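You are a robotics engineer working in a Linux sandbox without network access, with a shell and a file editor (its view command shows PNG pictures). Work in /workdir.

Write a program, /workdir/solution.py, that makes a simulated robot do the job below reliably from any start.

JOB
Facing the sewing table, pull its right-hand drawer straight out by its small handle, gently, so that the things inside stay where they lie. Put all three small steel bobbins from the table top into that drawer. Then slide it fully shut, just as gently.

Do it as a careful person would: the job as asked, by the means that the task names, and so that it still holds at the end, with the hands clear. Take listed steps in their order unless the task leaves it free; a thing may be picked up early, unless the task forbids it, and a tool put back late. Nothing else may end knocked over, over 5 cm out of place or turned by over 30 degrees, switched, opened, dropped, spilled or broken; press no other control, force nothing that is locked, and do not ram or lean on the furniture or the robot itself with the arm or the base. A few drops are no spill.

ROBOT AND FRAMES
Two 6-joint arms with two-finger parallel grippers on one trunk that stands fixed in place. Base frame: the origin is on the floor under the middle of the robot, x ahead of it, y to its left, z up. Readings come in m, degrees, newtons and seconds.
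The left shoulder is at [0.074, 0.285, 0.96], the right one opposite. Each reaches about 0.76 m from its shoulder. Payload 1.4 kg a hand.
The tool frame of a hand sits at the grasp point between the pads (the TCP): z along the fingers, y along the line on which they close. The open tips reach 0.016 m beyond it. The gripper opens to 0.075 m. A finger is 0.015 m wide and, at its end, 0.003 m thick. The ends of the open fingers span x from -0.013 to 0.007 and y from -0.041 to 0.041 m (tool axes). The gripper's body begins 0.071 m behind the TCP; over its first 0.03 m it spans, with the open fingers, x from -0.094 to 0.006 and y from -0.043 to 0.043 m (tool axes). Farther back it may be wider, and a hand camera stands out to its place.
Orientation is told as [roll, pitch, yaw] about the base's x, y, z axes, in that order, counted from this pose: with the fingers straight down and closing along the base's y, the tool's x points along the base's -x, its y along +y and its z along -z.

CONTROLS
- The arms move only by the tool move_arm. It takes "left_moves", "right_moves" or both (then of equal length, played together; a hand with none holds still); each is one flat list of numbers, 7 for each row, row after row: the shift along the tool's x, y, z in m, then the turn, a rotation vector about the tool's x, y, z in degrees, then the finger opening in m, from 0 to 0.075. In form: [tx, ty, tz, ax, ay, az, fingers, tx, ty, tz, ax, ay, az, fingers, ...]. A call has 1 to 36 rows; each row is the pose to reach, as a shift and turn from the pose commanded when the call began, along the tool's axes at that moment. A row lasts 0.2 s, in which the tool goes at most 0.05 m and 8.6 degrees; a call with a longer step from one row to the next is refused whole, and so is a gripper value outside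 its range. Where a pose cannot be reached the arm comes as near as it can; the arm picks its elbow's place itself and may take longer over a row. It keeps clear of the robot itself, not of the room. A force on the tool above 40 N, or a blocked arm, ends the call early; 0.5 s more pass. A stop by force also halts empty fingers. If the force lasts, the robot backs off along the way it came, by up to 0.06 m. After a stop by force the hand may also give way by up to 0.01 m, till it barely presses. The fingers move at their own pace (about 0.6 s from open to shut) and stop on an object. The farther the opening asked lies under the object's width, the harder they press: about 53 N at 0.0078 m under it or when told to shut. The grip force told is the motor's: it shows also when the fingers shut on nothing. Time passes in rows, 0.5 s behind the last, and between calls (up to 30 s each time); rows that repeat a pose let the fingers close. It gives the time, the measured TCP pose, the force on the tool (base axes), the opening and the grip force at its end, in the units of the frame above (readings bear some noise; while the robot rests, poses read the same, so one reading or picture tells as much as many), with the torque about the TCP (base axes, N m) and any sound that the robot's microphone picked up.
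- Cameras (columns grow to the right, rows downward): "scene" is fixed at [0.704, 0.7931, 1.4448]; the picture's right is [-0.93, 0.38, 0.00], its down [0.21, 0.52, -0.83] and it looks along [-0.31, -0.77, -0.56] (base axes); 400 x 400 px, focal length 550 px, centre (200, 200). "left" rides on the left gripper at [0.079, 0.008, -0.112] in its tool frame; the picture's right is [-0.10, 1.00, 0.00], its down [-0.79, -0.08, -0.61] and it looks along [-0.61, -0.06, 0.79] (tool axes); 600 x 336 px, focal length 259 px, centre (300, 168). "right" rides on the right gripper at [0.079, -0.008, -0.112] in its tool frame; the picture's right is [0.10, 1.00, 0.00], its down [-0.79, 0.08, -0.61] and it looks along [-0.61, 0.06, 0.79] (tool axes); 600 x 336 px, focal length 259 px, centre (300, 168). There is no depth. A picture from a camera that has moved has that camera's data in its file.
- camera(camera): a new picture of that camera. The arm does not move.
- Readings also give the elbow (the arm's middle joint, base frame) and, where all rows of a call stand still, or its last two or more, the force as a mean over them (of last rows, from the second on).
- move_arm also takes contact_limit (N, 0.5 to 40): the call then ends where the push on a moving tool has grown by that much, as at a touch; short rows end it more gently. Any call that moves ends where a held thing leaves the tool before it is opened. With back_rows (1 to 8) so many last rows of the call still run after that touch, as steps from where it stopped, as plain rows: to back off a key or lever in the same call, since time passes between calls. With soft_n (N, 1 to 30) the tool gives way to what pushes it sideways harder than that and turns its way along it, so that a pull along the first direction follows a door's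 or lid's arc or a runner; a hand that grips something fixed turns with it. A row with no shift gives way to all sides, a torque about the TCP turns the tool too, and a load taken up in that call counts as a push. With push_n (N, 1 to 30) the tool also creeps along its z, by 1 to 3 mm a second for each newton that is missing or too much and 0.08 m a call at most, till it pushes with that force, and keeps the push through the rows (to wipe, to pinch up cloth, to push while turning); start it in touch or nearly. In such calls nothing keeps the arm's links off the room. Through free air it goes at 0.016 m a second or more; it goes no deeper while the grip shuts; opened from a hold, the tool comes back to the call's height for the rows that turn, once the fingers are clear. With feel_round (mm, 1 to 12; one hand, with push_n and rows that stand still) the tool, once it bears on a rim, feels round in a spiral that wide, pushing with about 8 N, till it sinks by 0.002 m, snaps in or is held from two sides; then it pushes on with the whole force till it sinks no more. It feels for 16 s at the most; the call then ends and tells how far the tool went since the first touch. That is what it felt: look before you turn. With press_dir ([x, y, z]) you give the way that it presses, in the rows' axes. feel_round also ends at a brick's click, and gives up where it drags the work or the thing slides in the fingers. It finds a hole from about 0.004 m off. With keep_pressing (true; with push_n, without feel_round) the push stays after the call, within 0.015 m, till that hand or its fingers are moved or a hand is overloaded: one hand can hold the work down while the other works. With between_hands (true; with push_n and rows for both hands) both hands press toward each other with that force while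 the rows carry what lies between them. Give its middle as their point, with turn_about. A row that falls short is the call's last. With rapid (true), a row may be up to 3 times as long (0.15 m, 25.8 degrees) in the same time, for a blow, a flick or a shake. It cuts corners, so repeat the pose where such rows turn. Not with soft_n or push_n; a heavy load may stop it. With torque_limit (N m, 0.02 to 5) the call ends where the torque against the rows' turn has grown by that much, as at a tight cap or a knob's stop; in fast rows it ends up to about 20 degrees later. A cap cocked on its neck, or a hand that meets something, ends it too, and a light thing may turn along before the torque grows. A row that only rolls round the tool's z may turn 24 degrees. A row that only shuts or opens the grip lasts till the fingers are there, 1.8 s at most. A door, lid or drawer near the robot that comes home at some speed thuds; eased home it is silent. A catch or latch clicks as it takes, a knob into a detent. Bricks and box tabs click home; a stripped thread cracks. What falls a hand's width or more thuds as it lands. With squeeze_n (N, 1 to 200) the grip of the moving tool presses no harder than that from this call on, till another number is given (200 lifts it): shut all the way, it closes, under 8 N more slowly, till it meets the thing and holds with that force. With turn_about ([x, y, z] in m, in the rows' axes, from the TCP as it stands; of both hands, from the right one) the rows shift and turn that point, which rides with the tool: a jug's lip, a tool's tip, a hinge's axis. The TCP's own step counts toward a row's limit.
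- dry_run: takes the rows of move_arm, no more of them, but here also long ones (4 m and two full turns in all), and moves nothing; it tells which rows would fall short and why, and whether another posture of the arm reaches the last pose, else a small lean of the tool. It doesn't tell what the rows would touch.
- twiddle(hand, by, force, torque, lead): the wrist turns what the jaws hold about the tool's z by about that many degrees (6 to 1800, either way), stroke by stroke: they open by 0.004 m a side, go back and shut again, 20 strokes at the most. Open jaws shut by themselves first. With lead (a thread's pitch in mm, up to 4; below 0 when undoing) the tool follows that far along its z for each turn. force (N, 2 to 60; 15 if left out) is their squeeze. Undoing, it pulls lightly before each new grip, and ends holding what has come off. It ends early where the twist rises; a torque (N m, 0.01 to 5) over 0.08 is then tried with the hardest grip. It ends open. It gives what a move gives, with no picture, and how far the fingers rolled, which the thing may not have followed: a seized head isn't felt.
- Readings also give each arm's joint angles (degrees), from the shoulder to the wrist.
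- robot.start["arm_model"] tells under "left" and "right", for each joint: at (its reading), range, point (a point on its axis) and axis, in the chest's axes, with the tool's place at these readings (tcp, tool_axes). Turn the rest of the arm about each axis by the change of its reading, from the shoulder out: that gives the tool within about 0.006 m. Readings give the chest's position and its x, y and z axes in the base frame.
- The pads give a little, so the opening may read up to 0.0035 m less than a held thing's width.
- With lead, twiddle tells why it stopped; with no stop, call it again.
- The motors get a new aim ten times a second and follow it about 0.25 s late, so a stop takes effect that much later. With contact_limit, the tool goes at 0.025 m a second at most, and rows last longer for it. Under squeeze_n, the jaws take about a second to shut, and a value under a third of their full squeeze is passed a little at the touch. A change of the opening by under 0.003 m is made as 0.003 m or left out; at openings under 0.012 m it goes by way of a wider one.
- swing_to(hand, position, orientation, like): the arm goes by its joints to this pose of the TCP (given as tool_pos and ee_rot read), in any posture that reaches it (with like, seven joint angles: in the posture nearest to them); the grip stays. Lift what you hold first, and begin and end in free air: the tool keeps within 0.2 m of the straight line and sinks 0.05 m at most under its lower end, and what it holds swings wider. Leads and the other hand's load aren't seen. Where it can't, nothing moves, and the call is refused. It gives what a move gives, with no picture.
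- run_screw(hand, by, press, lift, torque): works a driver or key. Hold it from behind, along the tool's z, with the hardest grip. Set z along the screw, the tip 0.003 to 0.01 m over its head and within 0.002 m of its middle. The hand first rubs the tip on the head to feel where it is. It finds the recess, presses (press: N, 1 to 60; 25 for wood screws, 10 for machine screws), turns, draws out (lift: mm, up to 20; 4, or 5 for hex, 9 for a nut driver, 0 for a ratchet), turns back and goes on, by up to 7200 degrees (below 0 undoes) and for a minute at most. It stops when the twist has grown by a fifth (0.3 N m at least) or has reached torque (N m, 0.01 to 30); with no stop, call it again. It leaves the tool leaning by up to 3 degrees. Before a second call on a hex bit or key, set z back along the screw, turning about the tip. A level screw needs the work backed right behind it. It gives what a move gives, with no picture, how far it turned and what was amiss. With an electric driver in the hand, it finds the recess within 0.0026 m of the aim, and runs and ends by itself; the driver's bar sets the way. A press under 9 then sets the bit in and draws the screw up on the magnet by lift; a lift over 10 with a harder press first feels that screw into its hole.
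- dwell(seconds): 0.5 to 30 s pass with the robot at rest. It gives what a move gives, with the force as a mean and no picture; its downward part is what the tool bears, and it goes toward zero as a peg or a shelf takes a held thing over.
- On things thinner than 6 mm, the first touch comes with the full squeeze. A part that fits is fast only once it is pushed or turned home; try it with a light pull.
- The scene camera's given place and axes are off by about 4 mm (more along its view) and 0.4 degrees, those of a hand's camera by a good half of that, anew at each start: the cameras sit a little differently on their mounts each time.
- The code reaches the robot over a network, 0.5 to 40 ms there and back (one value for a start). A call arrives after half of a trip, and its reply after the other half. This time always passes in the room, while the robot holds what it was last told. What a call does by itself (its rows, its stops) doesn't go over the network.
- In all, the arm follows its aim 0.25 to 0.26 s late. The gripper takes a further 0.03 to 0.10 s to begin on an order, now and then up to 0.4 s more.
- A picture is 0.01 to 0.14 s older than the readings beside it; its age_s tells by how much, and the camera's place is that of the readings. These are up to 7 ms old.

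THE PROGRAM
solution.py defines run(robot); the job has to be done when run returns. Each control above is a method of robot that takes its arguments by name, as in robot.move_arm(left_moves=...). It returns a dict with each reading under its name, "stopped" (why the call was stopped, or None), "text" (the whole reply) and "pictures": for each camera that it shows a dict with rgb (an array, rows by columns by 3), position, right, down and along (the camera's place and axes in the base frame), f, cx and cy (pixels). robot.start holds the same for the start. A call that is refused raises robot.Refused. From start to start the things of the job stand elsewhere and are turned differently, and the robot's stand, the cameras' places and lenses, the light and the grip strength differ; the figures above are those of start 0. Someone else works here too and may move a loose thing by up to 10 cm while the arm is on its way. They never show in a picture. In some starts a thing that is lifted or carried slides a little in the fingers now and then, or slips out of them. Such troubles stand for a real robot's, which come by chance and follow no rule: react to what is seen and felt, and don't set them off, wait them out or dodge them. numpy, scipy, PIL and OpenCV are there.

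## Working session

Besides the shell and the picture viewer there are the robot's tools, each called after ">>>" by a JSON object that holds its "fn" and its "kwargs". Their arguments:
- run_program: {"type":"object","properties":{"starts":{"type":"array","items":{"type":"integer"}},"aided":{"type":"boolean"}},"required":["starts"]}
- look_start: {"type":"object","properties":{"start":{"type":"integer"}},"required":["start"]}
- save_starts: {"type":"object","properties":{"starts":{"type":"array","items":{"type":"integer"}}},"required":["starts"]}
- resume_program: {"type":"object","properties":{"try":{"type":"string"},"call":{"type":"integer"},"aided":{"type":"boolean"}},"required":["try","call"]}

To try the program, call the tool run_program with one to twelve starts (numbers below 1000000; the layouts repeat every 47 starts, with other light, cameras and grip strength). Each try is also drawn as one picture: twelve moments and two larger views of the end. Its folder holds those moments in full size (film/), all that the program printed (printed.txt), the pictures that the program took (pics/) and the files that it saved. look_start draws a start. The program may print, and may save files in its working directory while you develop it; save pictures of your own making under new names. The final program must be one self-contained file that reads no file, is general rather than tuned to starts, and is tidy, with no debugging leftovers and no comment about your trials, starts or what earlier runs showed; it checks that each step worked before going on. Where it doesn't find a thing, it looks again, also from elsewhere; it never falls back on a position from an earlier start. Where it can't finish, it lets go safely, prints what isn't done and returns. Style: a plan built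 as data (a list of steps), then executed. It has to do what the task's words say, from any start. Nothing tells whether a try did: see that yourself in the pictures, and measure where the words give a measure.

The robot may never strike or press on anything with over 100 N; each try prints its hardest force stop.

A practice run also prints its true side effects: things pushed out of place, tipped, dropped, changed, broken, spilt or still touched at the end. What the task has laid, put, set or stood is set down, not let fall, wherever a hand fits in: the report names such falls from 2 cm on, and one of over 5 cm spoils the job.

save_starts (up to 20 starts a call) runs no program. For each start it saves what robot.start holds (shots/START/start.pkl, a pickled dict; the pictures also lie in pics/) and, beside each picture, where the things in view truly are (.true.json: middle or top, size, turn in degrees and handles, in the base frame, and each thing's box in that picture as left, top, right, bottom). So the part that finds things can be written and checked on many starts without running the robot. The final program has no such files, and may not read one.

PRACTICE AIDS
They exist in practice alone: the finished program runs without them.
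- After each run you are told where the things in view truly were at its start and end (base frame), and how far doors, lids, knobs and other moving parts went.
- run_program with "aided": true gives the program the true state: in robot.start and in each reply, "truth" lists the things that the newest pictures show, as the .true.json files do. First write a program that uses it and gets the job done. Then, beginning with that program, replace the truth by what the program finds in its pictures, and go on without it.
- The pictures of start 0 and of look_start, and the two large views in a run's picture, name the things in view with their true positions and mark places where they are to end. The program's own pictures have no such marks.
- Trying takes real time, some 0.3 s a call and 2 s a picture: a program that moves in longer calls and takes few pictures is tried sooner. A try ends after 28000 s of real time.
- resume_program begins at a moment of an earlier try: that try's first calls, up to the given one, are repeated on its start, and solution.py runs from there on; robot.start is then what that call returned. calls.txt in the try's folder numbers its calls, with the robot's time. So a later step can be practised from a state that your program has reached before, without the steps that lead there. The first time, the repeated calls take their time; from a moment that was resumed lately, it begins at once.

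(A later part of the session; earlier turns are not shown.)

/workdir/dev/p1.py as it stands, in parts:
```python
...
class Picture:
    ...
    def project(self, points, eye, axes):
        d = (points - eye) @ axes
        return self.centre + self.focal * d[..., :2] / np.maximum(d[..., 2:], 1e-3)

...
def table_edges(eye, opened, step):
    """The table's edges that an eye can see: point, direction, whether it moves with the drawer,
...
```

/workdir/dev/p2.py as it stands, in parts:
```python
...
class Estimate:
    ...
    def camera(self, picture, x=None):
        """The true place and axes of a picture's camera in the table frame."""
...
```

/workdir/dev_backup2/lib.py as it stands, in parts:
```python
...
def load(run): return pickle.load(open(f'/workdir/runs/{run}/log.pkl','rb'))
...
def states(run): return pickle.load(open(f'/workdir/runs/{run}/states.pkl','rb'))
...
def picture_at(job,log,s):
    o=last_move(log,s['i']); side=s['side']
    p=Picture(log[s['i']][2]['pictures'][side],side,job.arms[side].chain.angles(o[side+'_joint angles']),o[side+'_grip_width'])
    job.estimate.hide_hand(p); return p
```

```bash
cd /workdir && cat dev/p4.py dev/dbg.py
```

```text
# ---------------------------------------------------------------- choosing poses

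def enough(value, plenty):
    """Up to 1 as a margin grows to plenty; falls off steeply once the margin is gone."""
    share = value / plenty
    return np.where(share < 0, 3 * share, np.minimum(share, 1))


def best_of(arm, stops, tool, merit, opening, boxes, least, fingers_avoid=None):
    """Picks among candidates, each a tool orientation with a few TCP places (stops) to be reached
    while the fingers and the rest of the arm keep their least gaps to the boxes.
    Returns the best one's index (or None) and score."""
    q, reached = arm.solve(np.array(stops), tool)
    usable = np.flatnonzero(reached.all(0))
    q = q[:, usable]
    ease = enough(arm.spare(q).min(0), 0.015) + enough(arm.chain.room(q).min(0), 12)
    ease += merit[usable] - 0.05 * (q[0, :, 4:] ** 2).sum(1)
    best, top = None, -np.inf
    for part in np.array_split(np.argsort(-ease), len(ease) // 150 + 1):
        if not len(part) or ease[part[0]] + 2 < top:
            break
        spare = np.min(arm.gaps(q[:, part], opening, boxes, fingers_avoid), 1) - np.array(least)[:, None]
        score = np.where(spare.min(0) < 0, -np.inf, ease[part] + enough(spare, 0.012).sum(0))
        if score.max() > top:
            best, top = usable[part[score.argmax()]], score.max()
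    return best, top


def plan_view(arm, point, distance, boxes, headings=range(-60, 121, 10), best_dip=85):
    """A pose from which the hand's camera sees a point well, from about this distance."""
    place, axes = arm.estimate.mount(arm.side)
    heading, dip, share = grid(headings, np.arange(45, 91, 9), [0.85, 1, 1.2])
    tool = aim(heading, dip)
    ray = unit(axes @ [0, -0.3, 1])
    position = point - tool @ place - distance * share[:, None] * (tool @ ray)
    k, _ = best_of(arm, [position], tool, -((dip - best_dip) / 50) ** 2 - np.abs(share - 1), WIDE, boxes, (0.04, 0.04))
    return None if k is None else (position[k], tool[k])


def plan_handle(arm, start, goal):
    """The score, TCP (with the drawer shut) and tool axes for a hold on the handle that leads the drawer
    from one opening to another.  Pushing takes spare reach, since the hand gives under the load."""
    least, most = sorted([max(start, 0), goal])
    heading, dip, flip, along = grid(np.arange(-30, 61, 5), np.arange(0, 51, 5), [-1, 1], [-0.02, 0, 0.02])
    ahead = aim(heading, dip)[..., 2]
    across = flip[:, None] * unit(np.cross(ahead, V))
    tool = np.stack([np.cross(across, ahead), across, ahead], -1)
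    position = HANDLE + along[:, None] * V - tool @ [-0.003, 0, 0.002]
    inner, outer = position - least * U, position - most * U
    stops = [inner + 0.005 * U, (inner + outer) / 2, outer - 0.05 * U, outer - 0.06 * ahead]
    merit = -0.2 * (heading / 45) ** 2 - 0.1 * ((dip - 25) / 25) ** 2 - 5 * np.abs(along)
    if goal <= start:
        merit += enough(arm.spare(arm.solve(inner, tool)[0]), 0.035)
    boxes = furniture(least) + handle_boxes(least)[1:]
    k, score = best_of(arm, stops, tool, merit, HANDLE_OPENING, boxes, (0.001, 0.012))
    if k is None:
        return None
    softness = arm.give(arm.solve(stops[1][k], tool[k])[0], U, 1.0)[1]
    return score - 100 * softness, position[k], tool[k]


def tip_depth(tool):
    """How far the fingers reach below the TCP."""
    tips = hand_balls(BOBBIN_OPENING)[0]
    return -(tool[..., 2, :] @ tips[:, :3].T - tips[:, 3]).min(-1)


def pinch_place(centre, tool):
    """The TCP at which the pads hold a bobbin with the tips just off the table."""
    position = centre - tool @ [-0.002, 0, 0.0012]
    position[..., 2] = TOP_Z + 0.003 + tip_depth(tool)
    return position


def way_out(tool):
    """The direction in which a hand leaves a bobbin."""
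    return unit(Z - tool[..., 2])


def plan_pinch(arm, centre, opened, things):
    """The score, TCP and tool axes for picking up a bobbin, or None if it lies too far or too tight."""
    heading, dip = grid(np.arange(-45, 136, 7.5), np.arange(42, 91, 3))
    tool = aim(heading, dip)
    position = pinch_place(centre, tool)
    stops = [position, position + 0.025 * way_out(tool), position + 0.07 * way_out(tool), position + 0.025 * Z]
    merit = -0.3 * ((dip - 80) / 30) ** 2
    boxes = furniture(opened) + things
    k, score = best_of(arm, stops, tool, merit, BOBBIN_OPENING, boxes, (0.001, 0.009), things + [MACHINE])
    return None if k is None else (score, position[k], tool[k])


def plan_set_down(arm, held, opened, stowed):
    """TCP and tool axes that stand the held bobbin on the drawer's floor."""
    front, grip_dip = INSIDE[0, 0] - opened, np.degrees(np.arcsin(-held.tool[2, 2]))
    u, v, heading, dip = grid(np.arange(front + 0.045, -0.05, 0.02), np.arange(-0.2, 0.03, 0.02),
                              np.arange(30, 136, 15), np.arange(55, 91, 7))
    tool, tilt = aim(heading, dip), np.radians(np.abs(dip - grip_dip))
    height = BOBBIN_HEIGHT / 2 * np.cos(tilt) + BOBBIN_RADIUS * np.sin(tilt)
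    centre = np.column_stack([u, v, INSIDE[0, 2] + height + 0.004])
    position = centre - tool @ held.place
    position[:, 2] = np.maximum(position[:, 2], INSIDE[0, 2] + 0.003 + tip_depth(tool))
    apart = np.min([np.linalg.norm(centre - other, axis=1) for other in stowed] + [np.ones(len(u))], 0)
    merit = enough(apart - 0.035, 0.02) + enough(v - INSIDE[0, 1] - 0.03, 0.04)
    merit -= (tilt / 0.7) ** 2 + 0.5 * np.hypot(u, v + 0.14)
    boxes = furniture(opened) + [bobbin_box(other) for other in stowed]
    walls = [box for box in boxes if box[1, 2] > INSIDE[0, 2]]
    stops = [position + up * Z for up in (0, 0.04, 0.08, 0.13)]
    k, _ = best_of(arm, stops, tool, merit, BOBBIN_OPENING, boxes, (0.008, 0.01), walls)
    if k is None:
        raise Setback("there is no place within reach in the drawer")
    return position[k], tool[k]


def plan_drag(arm, centre, opened, things, beyond):
    """TCP, tool axes and shift for drawing a bobbin to where it can be gripped, under shut fingertips
    that reach so far beyond its middle.  None if they do not get there."""
    heading, dip, roll = grid(np.arange(0, 91, 5), np.arange(22, 70, 3), np.arange(-80, 81, 20))
    tool, tips = aim(heading, dip, roll), hand_balls(0)[0][:6]
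    heights = tool[:, 2] @ tips[:, :3].T - tips[:, 3]
    low = np.exp((heights.min(1, keepdims=True) - heights) / 0.0007)
    contact = np.einsum("nij,nj->ni", tool, low @ tips[:, :3] / low.sum(1, keepdims=True))
    over = centre + beyond * spin(2, np.radians(heading))[..., 0] - contact
    over[:, 2] = TOP_Z + BOBBIN_HEIGHT - heights.min(1)

    plans = []
    for way, length in zip(*grid(np.arange(150, 301, 15), [0.045, 0.075, 0.11])):
        shift = length * spin(2, np.radians(way))[:, 0]
        track = centre + np.linspace(0.15, 1, 9)[:, None] * shift
        free = min(box_distance(track, box).min() for box in things + [MACHINE]) - BOBBIN_RADIUS
        if free < 0.002 or box_distance(track[-1, :2], TOP[:, :2]) > -0.035:
            continue
        position = over - 0.003 * unit(shift)
        stops = [position, position + 0.05 * way_out(tool), position + shift / 2, position + shift]
        merit = dip / 100 - 0.1 * (roll / 60) ** 2 - 1.5 * np.cos(np.radians(way - heading))
        k, score = best_of(arm, stops, tool, merit, 0, furniture(opened) + things, (-0.004, 0.003), things + [MACHINE])
        if k is not None:
            pinch = plan_pinch(arm, centre + 0.85 * shift, opened, things)
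            gain = arm.distance(centre) - arm.distance(centre + shift)
            score += enough(free, 0.015) + (pinch[0] - 2 * length if pinch else 10 * gain)
            plans.append((score, position[k], tool[k], shift))
    return max(plans, key=lambda plan: plan[0])[1:] if plans else None
# development wrapper: logging and (optionally) the true table place
from rec import Rec
import time,pickle
np.set_printoptions(precision=1,suppress=True,linewidth=200)
_run=run
def _wrap(cls,name,show):
    f=getattr(cls,name)
    def g(self,*a,**k):
        out=f(self,*a,**k); show(self,out,*a,**k); return out
    setattr(cls,name,g)
def _n(): return f'#{len(_R.log)-1}'
_wrap(Estimate,'see_table',lambda e,o,p,*a,**k: len(_R.log)<12 or print(_n(),' table',p.side,o,'dr %.1f'%(e['drawer'][0]*1e3),'place',e['table']*[1e3,1e3,57.3]))
_wrap(Estimate,'fit_edges',lambda e,o,*a: setattr(e,'_share',o[2].mean()))
_wrap(Estimate,'see_bobbin',lambda e,o,p,s: print(_n(),' bobbin %.2f'%e._share,s[:2]*1e3,e['bobbin']*1e3))
_wrap(Job,'take_stock',lambda j,o,*a,**k: print(_n(),' top',*[b[:2]*1e3 for b in j.on_top],'in',*[b[:2]*1e3 for b in j.stowed],'cu',*[b.mean(0)[:2]*1e3 for b in j.cushion.boxes]))
def _sl(a,o,position,*x,**k): print(_n(),'slide',a.side,position*1e3,'err',(a.pose()[0]-position)*1e3,'F',np.array(a.read('contact_force'))@a.estimate.table()[1],'w %.1f'%(a.read('grip_width')*1e3),a.reply['stopped'] or '',*[l for l in a.reply['text'].split('\n') if not l.startswith(('left','right','chest','time'))])
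_wrap(Arm,'slide',_sl)
_wrap(Arm,'travel',lambda a,o,g,*x,**k: _sl(a,o,a.pose(g)[0]) )
_wrap(Arm,'grip',lambda a,o,w,**k: print(_n(),'grip',w,a.read('grip_width'),a.read('gripper_force'),a.pose()[0]*1e3,'dip %.0f'%np.degrees(np.arcsin(-a.pose()[1][2,2]))))
def _extra(a): return [l for l in a.reply['text'].split('\n') if not l.startswith(('left','right','chest','time'))]
_wrap(Arm,'bear',lambda a,o,sh,t,f,sp,*g: print(_n(),'bear',sh*1e3,'f',f,'at',a.pose()[0]*1e3,'F',np.array(a.read('contact_force'))@a.estimate.table()[1],'rot',Rotation.from_matrix(a.pose()[1]@t.T).as_rotvec(degrees=True),*_extra(a)))
def _pl(a,o,*x,**k):
    if _extra(a) and not _extra(a)[0].startswith('stops so far'): print('note',_n(),*_extra(a))
_wrap(Arm,'play',_pl)
_quiet=False
_S=[]
_wrap(Job,'look',lambda j,o,a: _S.append(dict(i=len(_R.log)-1,side=a.side,mean=j.estimate.mean.copy(),cov=j.estimate.cov.copy(),top=copy.deepcopy(j.on_top),stowed=copy.deepcopy(j.stowed),cushion=copy.deepcopy(j.cushion.boxes))))
_wrap(Job,'find_table',lambda j,o: print(_n(),'found',j.table_found,j.estimate['table']*[1e3,1e3,57.3]))
def _tb(j,*a):
    if 'truth' in j.robot.start:
        H=[np.array(t['handles'][0]) for t in j.robot.start['truth'] if t['name']=='sewing table right drawer'][0]
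        o=[o for n,k,o in _R.log if n=='camera'][-1]; print(_n(),'  true',*[((np.array(t['centre'])-H*[1,1,0])@spin(2,-np.pi/4))*1e3 for t in o['truth'] if t['name']=='bobbin'])
_wrap(Job,'take_stock',_tb); _wrap(Job,'sight',_tb)
def _true_open(j,tag,side):
    if 'truth' not in j.robot.start or j.opened>0.02: return
    H=[np.array(t['handles'][0]) for t in j.robot.start['truth'] if t['name']=='sewing table right drawer'][0]
    c=j.robot.camera(camera=side)
    print('gap',tag,['%.1f'%(-(np.array(t['handles'][0])-H)@np.array([1,-1,0])/2**.5*1e3) for t in c['truth'] if t['name']=='sewing table right drawer'],'u %.1f'%(j.arms[side].pose()[0][0]*1e3))
def _leave(self):
    arm, self.at_handle = self.at_handle, None
    _true_open(self,'pushed',arm.side); arm.relax(); _true_open(self,'relaxed',arm.side)
    arm.grip(HANDLE_OPENING); _true_open(self,'opened',arm.side)
    position, tool = arm.pose()
    arm.slide(position - 0.06 * tool[:, 2]); _true_open(self,'left',arm.side)
    self.look(arm)
if 'gap' in MODE: Job.leave_handle=_leave
if MODE=='drag':
    def make_plan(job):
        def far():
            job.rest(job.arms['left']); job.find_bobbins()
            for _ in range(3):
                b=max(job.on_top,key=job.picker.distance); job.on_top=[c for c in job.on_top]
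                if plan_pinch(job.picker,b,0,job.things(b)): print('pinchable now',b*1e3); return
                print('drag',b*1e3); job.draw_nearer(b)
        n=[0]
        def once(): n[0]+=1; return n[0]>1
        return [Step("find the sewing table", job.find_table, lambda: job.table_found, 3, True),Step('drag',far,once,1,False)]

if 'drawer' in MODE:
    _mp=make_plan
    def make_plan(job): return [s for s in _mp(job) if 'bobbin' not in s.task]
if MODE=='shut':
    exec(open('/workdir/dev/x_shut.py').read())
if MODE.startswith('grip'):
    exec(open('/workdir/dev/x_grip.py').read())
def run(robot):
    global _R
    _R=Rec(robot); _out=sys.stdout; sys.stdout=open('trace.txt','w')
    try: _run(_R)
    finally:
        _R.save(); pickle.dump(_S,open('states.pkl','wb')); sys.stdout.close(); sys.stdout=_out; print(*[l for l in open('trace.txt') if not l.startswith(('#','true'))],sep='',end='')
```

```bash
cd /workdir && cat dev/p5.py
```

```text
# ---------------------------------------------------------------- the job

class Job:
    """What the robot knows of the job, and the actions that the plan is made of."""

    # Places high above any furniture: x, y, z in the base frame, heading and dip.  The last is the arm's rest.
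    LOOKOUTS = {"left": [(0.38, 0.12, 1.0, -30, 62), (0.36, 0.32, 1.02, -35, 60)],
                "right": [(0.38, -0.10, 1.03, -5, 75), (0.36, -0.30, 1.06, 5, 75)]}
    # Points of the table top to look at for bobbins, with the camera's distance.
    SEARCH = [(0.16, -0.2, 0.36), (0.27, -0.17, 0.3), (0.12, -0.02, 0.33), (0.38, -0.27, 0.36), (0.06, -0.27, 0.27)]

    def __init__(self, robot):
        self.robot = robot
        chains = {side: Chain(robot.start, side) for side in ("left", "right")}
        self.estimate = Estimate(robot.start, chains)
        self.arms = {side: Arm(robot, side, self.estimate) for side in chains}
        self.picker = self.arms["right"]
        self.outlooks, self.on_top, self.stowed, self.cushion = [], [], [], Cushion()
        self.table_found = self.home_felt = False
        self.at_handle = self.held = None
        self.friction = 0

    # ------------------------------------------------------------ looking

    @property
    def opened(self):
        return self.estimate["drawer"][0]

    def things(self, without=None):
        """Boxes round the loose things on the table top."""
        return self.cushion.boxes + [bobbin_box(centre) for centre in self.on_top if centre is not without]

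    def obstacles(self):
        return furniture(self.opened) + handle_boxes(self.opened) + self.things()

    def look(self, arm):
        picture = arm.photograph()
        self.estimate.see_table(picture)
        self.cushion.see(picture, *self.estimate.camera(picture))
        return picture

    def go(self, arm, position, tool, **options):
        arm.travel(arm.solve(position, tool)[0], self.obstacles(), **options)

    def rest(self, arm):
        if not arm.at_rest():
            arm.travel(arm.home, self.obstacles(), WIDE)

    def find_table(self):
        """Looks out with both hands and the scene camera; each further time from other places."""
        again = len(self.outlooks) // 5
        for side, arm in self.arms.items():
            for x, y, z, heading, dip in self.LOOKOUTS[side]:
                tool = aim(heading - 12 * again, dip + 4 * again)
                arm.home = arm.chain.solve(np.array([x, y, z + 0.02 * again]), tool)[0]
                arm.follow(np.linspace(arm.angles, arm.home, 20), 0.18, WIDE)
                self.outlooks.append(arm.photograph())
                self.estimate.see_fingers(self.outlooks[-1])
        self.outlooks.append(Picture(self.robot.camera(camera="scene")["pictures"]["scene"]))
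        self.table_found = self.estimate.locate_table(self.outlooks)
        if self.table_found:
            self.outlooks.clear()

    def take_stock(self, picture, least):
        """Notes which bobbins a picture shows on the table and in the drawer."""
        eye, axes = self.estimate.camera(picture)
        top = Overview(picture, eye, axes, np.array([TOP[0], [0.5, 0.2, TOP_Z]]), [MACHINE] + self.cushion.boxes)
        floor = np.array([INSIDE[0] - self.opened * U, [0.1, INSIDE[1, 1], INSIDE[0, 2]]])
        drawer = Overview(picture, eye, axes, floor, furniture(self.opened))
        self.on_top, self.stowed = top.revise(self.on_top, least), drawer.revise(self.stowed, least)

    def view(self, point, distance, least=Overview.SURE):
        """Looks at a point with the picking hand."""
        pose = plan_view(self.picker, np.array(point), distance, self.obstacles())
        if pose:
            self.go(self.picker, *pose, opening=WIDE)
            self.take_stock(self.look(self.picker), least)

    def find_bobbins(self):
        """Looks round until all three are accounted for; the second round takes any that stands on edge."""
        for least in (Overview.SURE, Overview.LIKELY):
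            for u, v, distance in self.SEARCH:
                if len(self.on_top) + len(self.stowed) >= 3 and self.on_top:
                    return
                self.view((u, v, TOP_Z), distance, least)
            if self.on_top:
                return
            for v in (-0.14, 0.08):
                self.view((-0.06, v, INSIDE[0, 2]), 0.35, least)
            if len(self.stowed) >= 3:
                return

    # ------------------------------------------------------------ the drawer

    def take_handle(self, goal):
        """Grips the handle with the arm that best leads the drawer to this opening.  Returns the tool axes."""
        holds = [(*plan, arm) for arm in self.arms.values() for plan in [plan_handle(arm, self.opened, goal)] if plan]
        if not holds:
            raise Setback("neither arm reaches the handle")
        _, position, tool, arm = max(holds, key=lambda hold: hold[0])
        for other in self.arms.values():
            if other is not arm:
                self.rest(other)
        self.go(arm, position - self.opened * U - 0.06 * tool[:, 2] + 0.02 * Z, tool, opening=WIDE)
        self.look(arm)
        arm.slide(position - self.opened * U - 0.03 * tool[:, 2], tool, opening=HANDLE_OPENING)
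        self.look(arm)
        self.at_handle = arm
        arm.settle(position - self.opened * U, tool, 0.003)
        arm.grip(0)
        self.check_handle()
        arm.relax()
        return tool

    def check_handle(self):
        if not 0.006 < self.at_handle.read("grip_width") < 0.016:
            raise Setback("the handle is not in the fingers")

    def leave_handle(self):
        arm, self.at_handle = self.at_handle, None
        arm.relax()
        arm.grip(HANDLE_OPENING)
        position, tool = arm.pose()
        arm.slide(position - 0.06 * tool[:, 2])
        self.look(arm)

    def nudge_drawer(self, distance, tool, force, speed):
        """Leads the handle so far into the table with this force.  The soft arm trails its command,
        so this returns how far the handle fell short, and the force that this has added."""
        arm = self.at_handle
        before = arm.pose()[0]
        try:
            arm.bear(distance * U, tool, force * U, speed, RUNNER)
        finally:
            went = (arm.pose()[0] - before) @ U
            self.estimate.shift("drawer", -went, 0.03 * abs(went))
        self.check_handle()
        return distance - went, (distance - went) / arm.give(arm.angles, U, RUNNER)[1]

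    def slide_drawer(self, goal, tool):
        """Slides the drawer slowly to this opening, and returns the force that it took."""
        way, force, stretch = np.sign(self.opened - goal), 0, 0.005
        for _ in range(40):
            left = way * (self.opened - goal)
            if left < 0.004:
                return force
            step = min(stretch, left)
            short, added = self.nudge_drawer(way * step, tool, way * force, np.clip(step, 0.01, 0.04))
            self.friction = force = np.clip(force + np.clip(way * added, -5, 5), 0, STRONGEST)
            stretch = 2.5 * stretch if way * short < 0.5 * step else 0.01
        raise Setback("the drawer does not slide")

    def move_drawer(self, goal):
        self.slide_drawer(goal, self.take_handle(goal))
        self.leave_handle()

    def ease_home(self):
        """Slides the drawer nearly shut, then eases it on, 2 N at a time, until it stands and the push grows."""
        tool = self.take_handle(min(0, self.opened))
        arm, force, pushes = self.at_handle, self.slide_drawer(min(0.01, self.opened), tool), []
        for _ in range(60):
            gained = 2 + self.nudge_drawer(1e-5, tool, force + 2, 0.003)[1]
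            force = np.clip(force + gained, 0, STRONGEST + 6)
            push = np.linalg.norm(arm.read("contact_force"))
            if gained < 1 and (pushes or force > self.friction - 5):
                self.friction = force
                pushes.append(push)
            grown = max(force - self.friction, push - np.median(pushes or [push]) - 2)
            self.home_felt = gained >= 1 and (grown > (4.5 if self.opened < 0.005 else 16) or push > 33)
            if self.home_felt:
                break
        self.leave_handle()
        self.inspect_drawer()

    def inspect_drawer(self):
        """Looks along the table's front, where a drawer that is not quite shut stands out from the leg."""
        self.rest(self.arms["left"])
        for headings in ((50, 60), (30, 40), (70, 80)):
            self.estimate.reset("drawer", [max(self.opened, 0)], [0.008])
            pose = plan_view(self.picker, np.array([0.03, -0.2, 0.67]), 0.3, self.obstacles(), headings, 50)
            if pose:
                self.go(self.picker, *pose, opening=WIDE)
                self.look(self.picker)
            if self.opened > -0.004 and self.estimate.spread("drawer") < 0.003:
                return
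        self.estimate.reset("drawer", [max(self.opened, 0)], [0.008])

    # ------------------------------------------------------------ the bobbins

    def forget(self, bobbin):
        self.on_top = [centre for centre in self.on_top if centre is not bobbin]

    def sight(self, expected):
        """Measures the bobbin that was expected here.  Returns its entry in the list, or None if it is not there."""
        picture = self.look(self.picker)
        if self.estimate.see_bobbin(picture, expected):
            self.on_top.append(self.estimate.bobbin())
        else:
            self.take_stock(picture, Overview.SURE)
        self.forget(expected)
        distance, k = nearest(expected, self.on_top)
        return self.on_top[k] if distance < 0.007 else None

    def close_in(self, bobbin, position, tool, opening):
        """Comes down to a pose by a bobbin, which is measured twice on the way.
        Returns its entry in the list, or None if it lies elsewhere."""
        offset = position - bobbin
        self.picker.grip(opening)
        self.go(self.picker, position + 0.06 * way_out(tool), tool, margin=0.02)
        bobbin = self.sight(bobbin)
        if bobbin is None:
            return None
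        self.picker.slide(bobbin + offset + 0.022 * way_out(tool), tool)
        return self.sight(bobbin)

    def draw_nearer(self, bobbin):
        """Draws a bobbin that cannot be gripped where it lies toward the arm, under the shut fingertips."""
        arm = self.picker
        plans = (plan_drag(arm, bobbin, self.opened, self.things(bobbin), beyond) for beyond in (0.01, 0.004, -0.003))
        plan = next(filter(None, plans), None)
        if plan is None:
            raise Setback("a bobbin lies out of reach")
        position, tool, shift = plan
        offset = position - bobbin
        bobbin = self.close_in(bobbin, position, tool, 0)
        if bobbin is None:
            return
        arm.settle(bobbin + offset + 0.005 * Z, tool)
        self.forget(bobbin)
        arm.bear(-0.005 * Z, tool, -DRAG_PRESS * Z, 0.02)
        arm.bear(shift, tool, -DRAG_PRESS * Z, 0.03)
        arm.relax()
        arm.slide(arm.pose()[0] + 0.05 * way_out(tool), speed=0.05)
        self.view(bobbin + shift / 2, 0.3)

    def pick(self):
        """Lifts the nearest bobbin."""
        arm = self.picker
        self.rest(self.arms["left"])
        for _ in range(5):
            self.find_bobbins()
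            if not self.on_top:
                return
            bobbin = min(self.on_top, key=arm.distance)
            pinch = plan_pinch(arm, bobbin, self.opened, self.things(bobbin))
            if pinch is None:
                self.draw_nearer(bobbin)
                continue
            _, position, tool = pinch
            offset = position - bobbin
            bobbin = self.close_in(bobbin, position, tool, BOBBIN_OPENING)
            if bobbin is not None:
                break
        else:
            raise Setback("the hand does not get to a bobbin")
        arm.settle(bobbin + offset, tool, 0.0015)
        arm.grip(0)
        position, tool = arm.pose()
        self.held = Held((bobbin - position) @ tool * [1, 0, 1], position, tool)
        self.check_bobbin()
        self.forget(bobbin)
        arm.slide(position + 0.026 * Z, speed=0.05)
        self.check_bobbin()

    def has_bobbin(self):
        return self.held is not None and 0.009 < self.picker.read("grip_width") < 0.033

    def check_bobbin(self):
        if not self.has_bobbin():
            raise Setback("the bobbin is not in the fingers")

    def set_down(self, position, tool):
        """Lowers the held bobbin, lets go of it and lifts the hand.  Returns where the bobbin stands."""
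        arm = self.picker
        arm.slide(position, tool, 0.03)
        arm.settle(position, tool, 0.004)
        self.check_bobbin()
        centre = arm.pose()[0] + tool @ self.held.place
        self.held = None
        arm.grip(arm.read("grip_width") + 0.012)
        arm.slide(position + 0.05 * Z, tool, 0.05)
        return centre

    def stow_bobbin(self):
        """Carries a bobbin low over the table and the drawer, and stands it on the drawer's floor."""
        arm = self.picker
        if self.held is None:
            self.pick()
        if self.held is None:
            return
        position, tool = plan_set_down(arm, self.held, self.opened, self.stowed)
        edge = np.array([0.04, np.clip(position[1], -0.18, -0.12), self.held.position[2] + 0.026])
        for goal in (edge, position + 0.025 * Z):
            self.go(arm, goal, tool if arm.solve(goal, tool)[1] else self.held.tool, speed=0.12, margin=0.012)
            self.check_bobbin()
        self.stowed.append(self.set_down(position, tool))
        arm.slide(position + 0.13 * Z, tool)
        self.view(self.stowed[-1], 0.3)

    # ------------------------------------------------------------ setbacks and the end

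    def regroup(self):
        """Frees the hands after a setback.  A bobbin that is still held stays in the fingers."""
        if self.at_handle:
            return self.leave_handle()
        arm = self.picker
        arm.relax()
        if self.table_found and not self.has_bobbin():
            self.held = None
            arm.grip(max(BOBBIN_OPENING, arm.read("grip_width")))
            position, tool = arm.pose()
            if position[2] < TOP_Z + 0.1:
                self.go(arm, position + 0.08 * way_out(tool), tool, speed=0.08)
            self.take_stock(self.look(arm), Overview.SURE)

    def put_back(self):
        """Stands a bobbin that could not be stowed where it was taken from."""
        if self.has_bobbin():
            _, position, tool = self.held
            self.go(self.picker, position + 0.026 * Z, tool, speed=0.1, margin=0.012)
            self.on_top.append(self.set_down(position, tool))

    def withdraw(self):
        for arm in self.arms.values():
            self.rest(arm)


Held = namedtuple("Held", "place position tool")
Step = namedtuple("Step", "task act done tries vital")


def make_plan(job):
    def stowed(count):
        return lambda: len(job.stowed) >= count and len(job.on_top) <= 3 - count

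    return [
        Step("find the sewing table", job.find_table, lambda: job.table_found, 3, True),
        Step("pull the drawer out", lambda: job.move_drawer(PULL), lambda: job.opened > PULL - 0.03, 4, True),
        *(Step(f"put bobbin {count} of 3 in", job.stow_bobbin, stowed(count), 7, False) for count in (1, 2, 3)),
        Step("get the fingers free", job.put_back, lambda: not job.has_bobbin(), 2, False),
        Step("slide the drawer in", lambda: job.move_drawer(AJAR), lambda: job.opened < AJAR + 0.03, 3, False),
        Step("ease the drawer fully shut", job.ease_home, lambda: job.home_felt and job.opened < 0.004, 4, False),
        Step("take the hands clear", job.withdraw, lambda: all(arm.at_rest() for arm in job.arms.values()), 3, False),
    ]


def attempt(job, task, act):
    try:
        act()
        return True
    except (Setback, job.robot.Refused, np.linalg.LinAlgError) as trouble:
        print(f"While trying to {task}: {trouble}.")
        return False


def carry_out(job, step):
    for _ in range(step.tries):
        if not step.done() and not attempt(job, step.task, step.act):
            attempt(job, "free the hands", job.regroup)
    return step.done()


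def run(robot):
    job = Job(robot)
    plan, undone = make_plan(job), []
    for number, step in enumerate(plan):
        if not carry_out(job, step):
            undone += plan[number:-1] if step.vital else [step]
            if step.vital:
                carry_out(job, plan[-1])
                break
    print("Not done: " + "; ".join(step.task for step in undone) + "." if undone else "All steps are done.")
```

```bash
cd /workdir && ls runs | tail -20; grep -n "table\|found\|While\|gap\|Not done" runs/032_start433/trace.txt | cut -c1-150 | head -120
```

```text
030_start340
030_start344
030_start357
030_start370
030_start373
031_start423
031_start424
031_start425
031_start426
031_start427
031_start428
031_start429
031_start430
031_start431
031_start432
031_start433
031_start434
032_start432
032_start433
032_start434
1:#9 found True [636.7 -69.9 -45. ]
3:#11  table left (21, 27) dr 0.7 place [636.7 -69.9 -45. ]
5:#13  table left (42, 35) dr 0.7 place [637.5 -70.7 -45.1]
19:#29  table left (51, 43) dr 299.2 place [637.1 -70.2 -45. ]
22:#32  table right (65, 54) dr 299.4 place [636.  -71.  -45.2]
27:#35  table right (63, 16) dr 299.3 place [637.1 -69.9 -45.1]
31:#37  table right (53, 19) dr 299.3 place [637.1 -69.8 -45.1]
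39:While trying to put bobbin 1 of 3 in: the bobbin is not in the fingers.
42:#46  table right (69, 16) dr 299.2 place [637.3 -69.5 -45. ]
46:#48  table right (54, 64) dr 299.2 place [637.1 -69.7 -45.1]
51:#51  table right (36, 2) dr 299.2 place [637.2 -69.7 -45. ]
55:#53  table right (34, 4) dr 299.2 place [637.2 -69.8 -45. ]
71:#67  table right (19, 52) dr 299.2 place [637.2 -69.8 -45. ]
76:#70  table right (42, 6) dr 299.2 place [637.3 -69.8 -45. ]
80:#72  table right (40, 8) dr 299.2 place [637.4 -69.7 -45. ]
96:#86  table right (44, 37) dr 294.5 place [636.3 -68.7 -44.9]
101:#89  table right (0, 0) dr 294.5 place [636.3 -68.7 -44.9]
105:#91  table right (0, 0) dr 294.6 place [636.4 -68.4 -45. ]
113:#98  table right (41, 6) dr 294.7 place [636.4 -68.5 -45. ]
118:#101  table right (56, 5) dr 294.6 place [636.5 -68.4 -44.9]
122:#103  table right (32, 0) dr 294.6 place [636.6 -68.3 -44.9]
139:#118  table right (13, 44) dr 294.6 place [636.6 -68.3 -44.9]
144:#121  table left (27, 33) dr 294.6 place [636.6 -68.3 -44.9]
146:#123  table left (15, 48) dr 294.6 place [636.6 -68.3 -44.9]
157:#136  table left (23, 50) dr 39.7 place [636.6 -68.3 -44.9]
159:#138  table left (29, 59) dr 39.7 place [636.6 -68.3 -44.9]
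161:#140  table left (45, 12) dr 53.0 place [636.2 -67.1 -44.9]
175:While trying to ease the drawer fully shut: the left arm was stopped (stopped in row 3 (left hand): the force on the tool passed its limit at 40 N
176:gap pushed ['0.0'] u -15.9
177:gap relaxed ['0.0'] u -15.6
179:gap opened ['0.0'] u -15.6
181:gap left ['0.0'] u -73.2
182:#163  table left (18, 52) dr 12.5 place [636.2 -67.1 -44.9]
184:#165  table left (15, 61) dr 12.5 place [636.2 -67.1 -44.9]
186:#167  table left (3, 53) dr 12.5 place [636.2 -67.1 -44.9]
201:While trying to ease the drawer fully shut: the left arm was stopped (stopped in row 6 (left hand): the force on the tool passed its limit at 40 N
202:gap pushed ['0.0'] u -13.6
203:gap relaxed ['0.0'] u -13.6
205:gap opened ['0.0'] u -13.7
207:gap left ['0.0'] u -71.6
208:#191  table left (29, 41) dr 12.6 place [636.2 -67.1 -44.9]
210:#193  table left (4, 70) dr 12.6 place [636.2 -67.1 -44.9]
212:#195  table left (14, 42) dr 12.6 place [636.2 -67.1 -44.9]
227:While trying to ease the drawer fully shut: the left arm was stopped (stopped in row 6 (left hand): the force on the tool passed its limit at 40 N
228:gap pushed ['0.0'] u -13.8
229:gap relaxed ['0.0'] u -13.8
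231:gap opened ['0.0'] u -14.1
233:gap left ['0.0'] u -72.1
234:#219  table left (28, 44) dr 12.5 place [636.2 -67.1 -44.9]
236:#221  table left (7, 66) dr 12.5 place [636.2 -67.1 -44.9]
238:#223  table left (14, 43) dr 12.5 place [636.2 -67.1 -44.9]
254:While trying to ease the drawer fully shut: the left arm was stopped (stopped in row 6 (left hand): the force on the tool passed its limit at 40 N
255:gap pushed ['0.0'] u -11.8
256:gap relaxed ['0.0'] u -11.9
258:gap opened ['0.0'] u -11.7
260:gap left ['0.0'] u -69.8
261:#248  table left (25, 42) dr 12.8 place [636.2 -67.1 -44.9]
263:Not done: ease the drawer fully shut.
```

```bash
cd /workdir && cat dev/t_ease.py dev/replay.py dev/rec.py dev/lib.py dev/ed.py dev/t_bar.py
```

```text
import sys,glob,re
for r in sorted(glob.glob('/workdir/runs/%s_*'%sys.argv[1])):
    L=open(r+'/trace.txt').read().split('\n'); out=[]
    for i,l in enumerate(L):
        m=re.match(r'#\d+ grip 0 (\S+) \S+ \[(.*)\] dip (\S+)',l)
        if m and float(m[2].split()[2])<700 and 'bear' in ''.join(L[i+1:i+3]):
            j=i+1
            while j<len(L) and 'grip 0.036' not in L[j]: j+=1
            b=[x for x in L[i+1:j] if ' bear ' in x]; n=[x for x in b if 'bear [0. 0. 0.]' in x]
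            if not b: continue
            F=max(sum(float(v)**2 for v in re.search(r' F \[(.*?)\]',x)[1].split())**.5 for x in b)
            dr=[re.search(r'dr (\S+)',x)[1] for x in L[:i] if ' table ' in x][-1]
            side=[x.split()[2] for x in L[:i] if ' slide ' in x][-1]
            e=re.search(r' f \[ ?(\S+).* at \[ *(\S+)',b[-1])
            out.append(f"{side[0]} d{m[3]} dr{dr} n{len(b)-len(n)}+{len(n)} f{e[1]} u{e[2]} F{F:.0f}"+(' THUD' if any('thud' in x for x in b) else ''))
    print(r[-8:],*out,'end',[re.search(r'dr (\S+)',x)[1] for x in L if ' table ' in x][-1],sep=' | ')
import pickle,numpy as np
RUN,FIRST,LAST,SIDE,EVERY='@RUN@',@FIRST@,@LAST@,'@SIDE@',@EVERY@
def run(robot):
    log=pickle.load(open(f'/workdir/runs/{RUN}/log.pkl','rb'))
    H=[np.array(t['handles'][0]) for t in log[0][2]['truth'] if t['name']=='sewing table right drawer'][0]
    u=np.array([1,-1,0])/2**.5
    for i in range(FIRST+1,LAST+1):
        n,k,o=log[i]; r=getattr(robot,n)(**k)
        if n=='camera': continue
        s=''
        if (i-FIRST)%EVERY==0 or i<FIRST+9:
            c=robot.camera(camera=SIDE)
            s=['%.1f'%((np.array(t['handles'][0])-H)@u*1e3) for t in c['truth'] if t['name']=='sewing table right drawer']
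        print(i,'tcp %.1f'%((np.array(r[SIDE+'_tool_pos'])-H)@u*1e3),'w',r[SIDE+'_grip_width'],s,'thud' if 'thud' in r['text'] else '')
import pickle,os
class Rec:
    """wraps the robot, keeps every call and reply"""
    def __init__(s,robot):
        s.r=robot; s.start=robot.start; s.Refused=robot.Refused; s.log=[('start',{},robot.start)]
    def __getattr__(s,n):
        f=getattr(s.r,n)
        def g(**k):
            out=f(**k); s.log.append((n,k,out)); return out
        return g
    def save(s,name='log.pkl'):
        pickle.dump(s.log,open(name,'wb'))
import sys,pickle
sys.path.insert(0,'/workdir/dev')
exec(''.join(open(f'/workdir/dev/{k}.py').read() for k in ('p1','p2','p3','p4','p5')))
np.set_printoptions(precision=2,suppress=True,linewidth=200)
def load(run): return pickle.load(open(f'/workdir/runs/{run}/log.pkl','rb'))
def commands(log,side):
    """commanded poses after each call, by composing rows"""
    ch=Chain(log[0][2],side); p,R=ch.pose(ch.angles(log[0][2][side+'_joint angles'])); out=[]
    for n,k,o in log:
        m=k.get(side+'_moves')
        if m is not None:
            r=np.array(m).reshape(-1,7)[-1]; p=p+R@r[:3]; R=R@Rotation.from_rotvec(r[3:6],degrees=True).as_matrix()
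        out.append((p,R))
    return ch,out
import types,glob,os
def states(run): return pickle.load(open(f'/workdir/runs/{run}/states.pkl','rb'))
def to_table(log):
    H=[np.array(t['handles'][0]) for t in log[0][2]['truth'] if t['name']=='sewing table right drawer'][0]
    return lambda p: (np.array(p)-H*[1,1,0])@spin(2,-np.pi/4)
def last_move(log,i):
    while log[i][0]=='camera': i-=1
    return log[i][2]
def restore(job,s):
    e=job.estimate; e.mean,e.cov=s['mean'].copy(),s['cov'].copy()
    job.on_top,job.stowed,job.cushion=copy.deepcopy((s['top'],s['stowed'],s['cushion'])); job.table_found=True
def picture_at(job,log,s):
    o=last_move(log,s['i']); side=s['side']
    p=Picture(log[s['i']][2]['pictures'][side],side,job.arms[side].chain.angles(o[side+'_joint angles']),o[side+'_grip_width'])
    job.estimate.hide_hand(p); return p
def sub(f,a,b,n=1):
    f='/workdir/dev/'+f; s=open(f).read(); assert s.count(a)==n,(f,a,s.count(a)); open(f,'w').write(s.replace(a,b))
from lib import *
import lib
from multiprocessing import Pool
def one(run):
    log=load(run); S=states(run); job=Job(types.SimpleNamespace(start=log[0][2])); e=job.estimate; T=to_table(log); res=[]
    def truth(i): return -[T(t['handles'][0])[0] for t in log[i][2]['truth'] if t['name']=='sewing table right drawer'][0]
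    def setup(k):
        e.mean,e.cov=S[k]['mean'].copy(),S[k]['cov'].copy()
        for side in e.last:
            js=[s for s in S[:k+1] if s['side']==side]
            if js: e.last[side]=picture_at(job,log,js[-1]).angles
    # inspect
    out={}
    for use in (0,1):
        lib.USEBAR=use; o=[]
        for prior in (0,0.006,0.012):
            setup(len(S)-2); e.reset('drawer',[prior],[0.008]); e.see_table(picture_at(job,log,S[-1])); o.append(e['drawer'][0]*1e3)
        g=[]
        for k in range(2,len(S)):
            side=S[k]['side']; i=S[k]['i']
            nxt=[j for j in range(i+1,min(i+7,len(log))) if log[j][0]=='camera' or log[j][1].get(side+'_moves',[1])[-1]==0]
            if not nxt or log[nxt[0]][0]=='camera': continue
            j=nxt[0]; w=log[j][2][side+'_grip_width']
            if not .006<w<.013 or log[j][2][side+'_tool_pos'][2]>.7: continue
            setup(k-2)
            for kk in (k-1,k): e.see_table(picture_at(job,log,S[kk]))
            q=job.arms[side].chain.angles(log[j+1][2][side+'_joint angles']); p,R=e.tool(side,q)
            d=(p-(HANDLE-e['drawer'][0]*U))@R
            g.append((e['drawer'][0]*1e3-truth(i)*1e3,d[1]*1e3))
        out[use]=(o,g)
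    return run,out
runs=[os.path.basename(r) for p in sys.argv[1:] for r in sorted(glob.glob(f'/workdir/runs/{p}_*'))]
A={0:[],1:[]}
with Pool(2) as P:
    for run,out in P.imap(one,runs):
        print(run[-8:],*['%5.1f %5.1f %5.1f '%tuple(out[u][0])+' '.join('(%.1f %.1f)'%x for x in out[u][1]) for u in (0,1)],sep=' || ')
        for u in A: A[u]+=out[u][1]
for u in A: print(u,np.sqrt((np.array(A[u])**2).mean(0)))
```

```bash
cd /workdir/dev && cat > t_ov2.py <<'E'
from lib import *
run=sys.argv[1]; idx=[int(a) for a in sys.argv[2:]]
log=load(run); S=states(run); job=Job(types.SimpleNamespace(start=log[0][2])); e=job.estimate
ims=[]
for s in S:
    if s['i'] not in idx: continue
    e.mean,e.cov=s['mean'].copy(),s['cov'].copy()
    p=picture_at(job,log,s); eye,axes=e.camera(p)
    ed,mv=table_edges(eye,e['drawer'][0],0.006)
    ok=(ed[:,:3]-eye)@axes[:,2]>0.03
    px=p.project(ed[ok,:3],eye,axes)
    im=cv2.resize(p.rgb.astype(np.uint8),None,fx=1.5,fy=1.5)
    for (x,y),sd in zip(px,ed[ok,6]):
        if abs(x)<2000 and abs(y)<2000: cv2.circle(im,(int((x+.5)*1.5),int((y+.5)*1.5)),1,(255,0,0) if sd else (0,0,255),-1)
    cv2.putText(im,str(s['i']),(5,20),0,.6,(255,255,0),2); ims.append(im)
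while len(ims)%2: ims.append(ims[0]*0)
cv2.imwrite('b.png',np.vstack([np.hstack(ims[i:i+2]) for i in range(0,len(ims),2)])[...,::-1])
E
python3 t_ov2.py 032_start433 11 13 123 138 140 167
```

```text
(no output)
```

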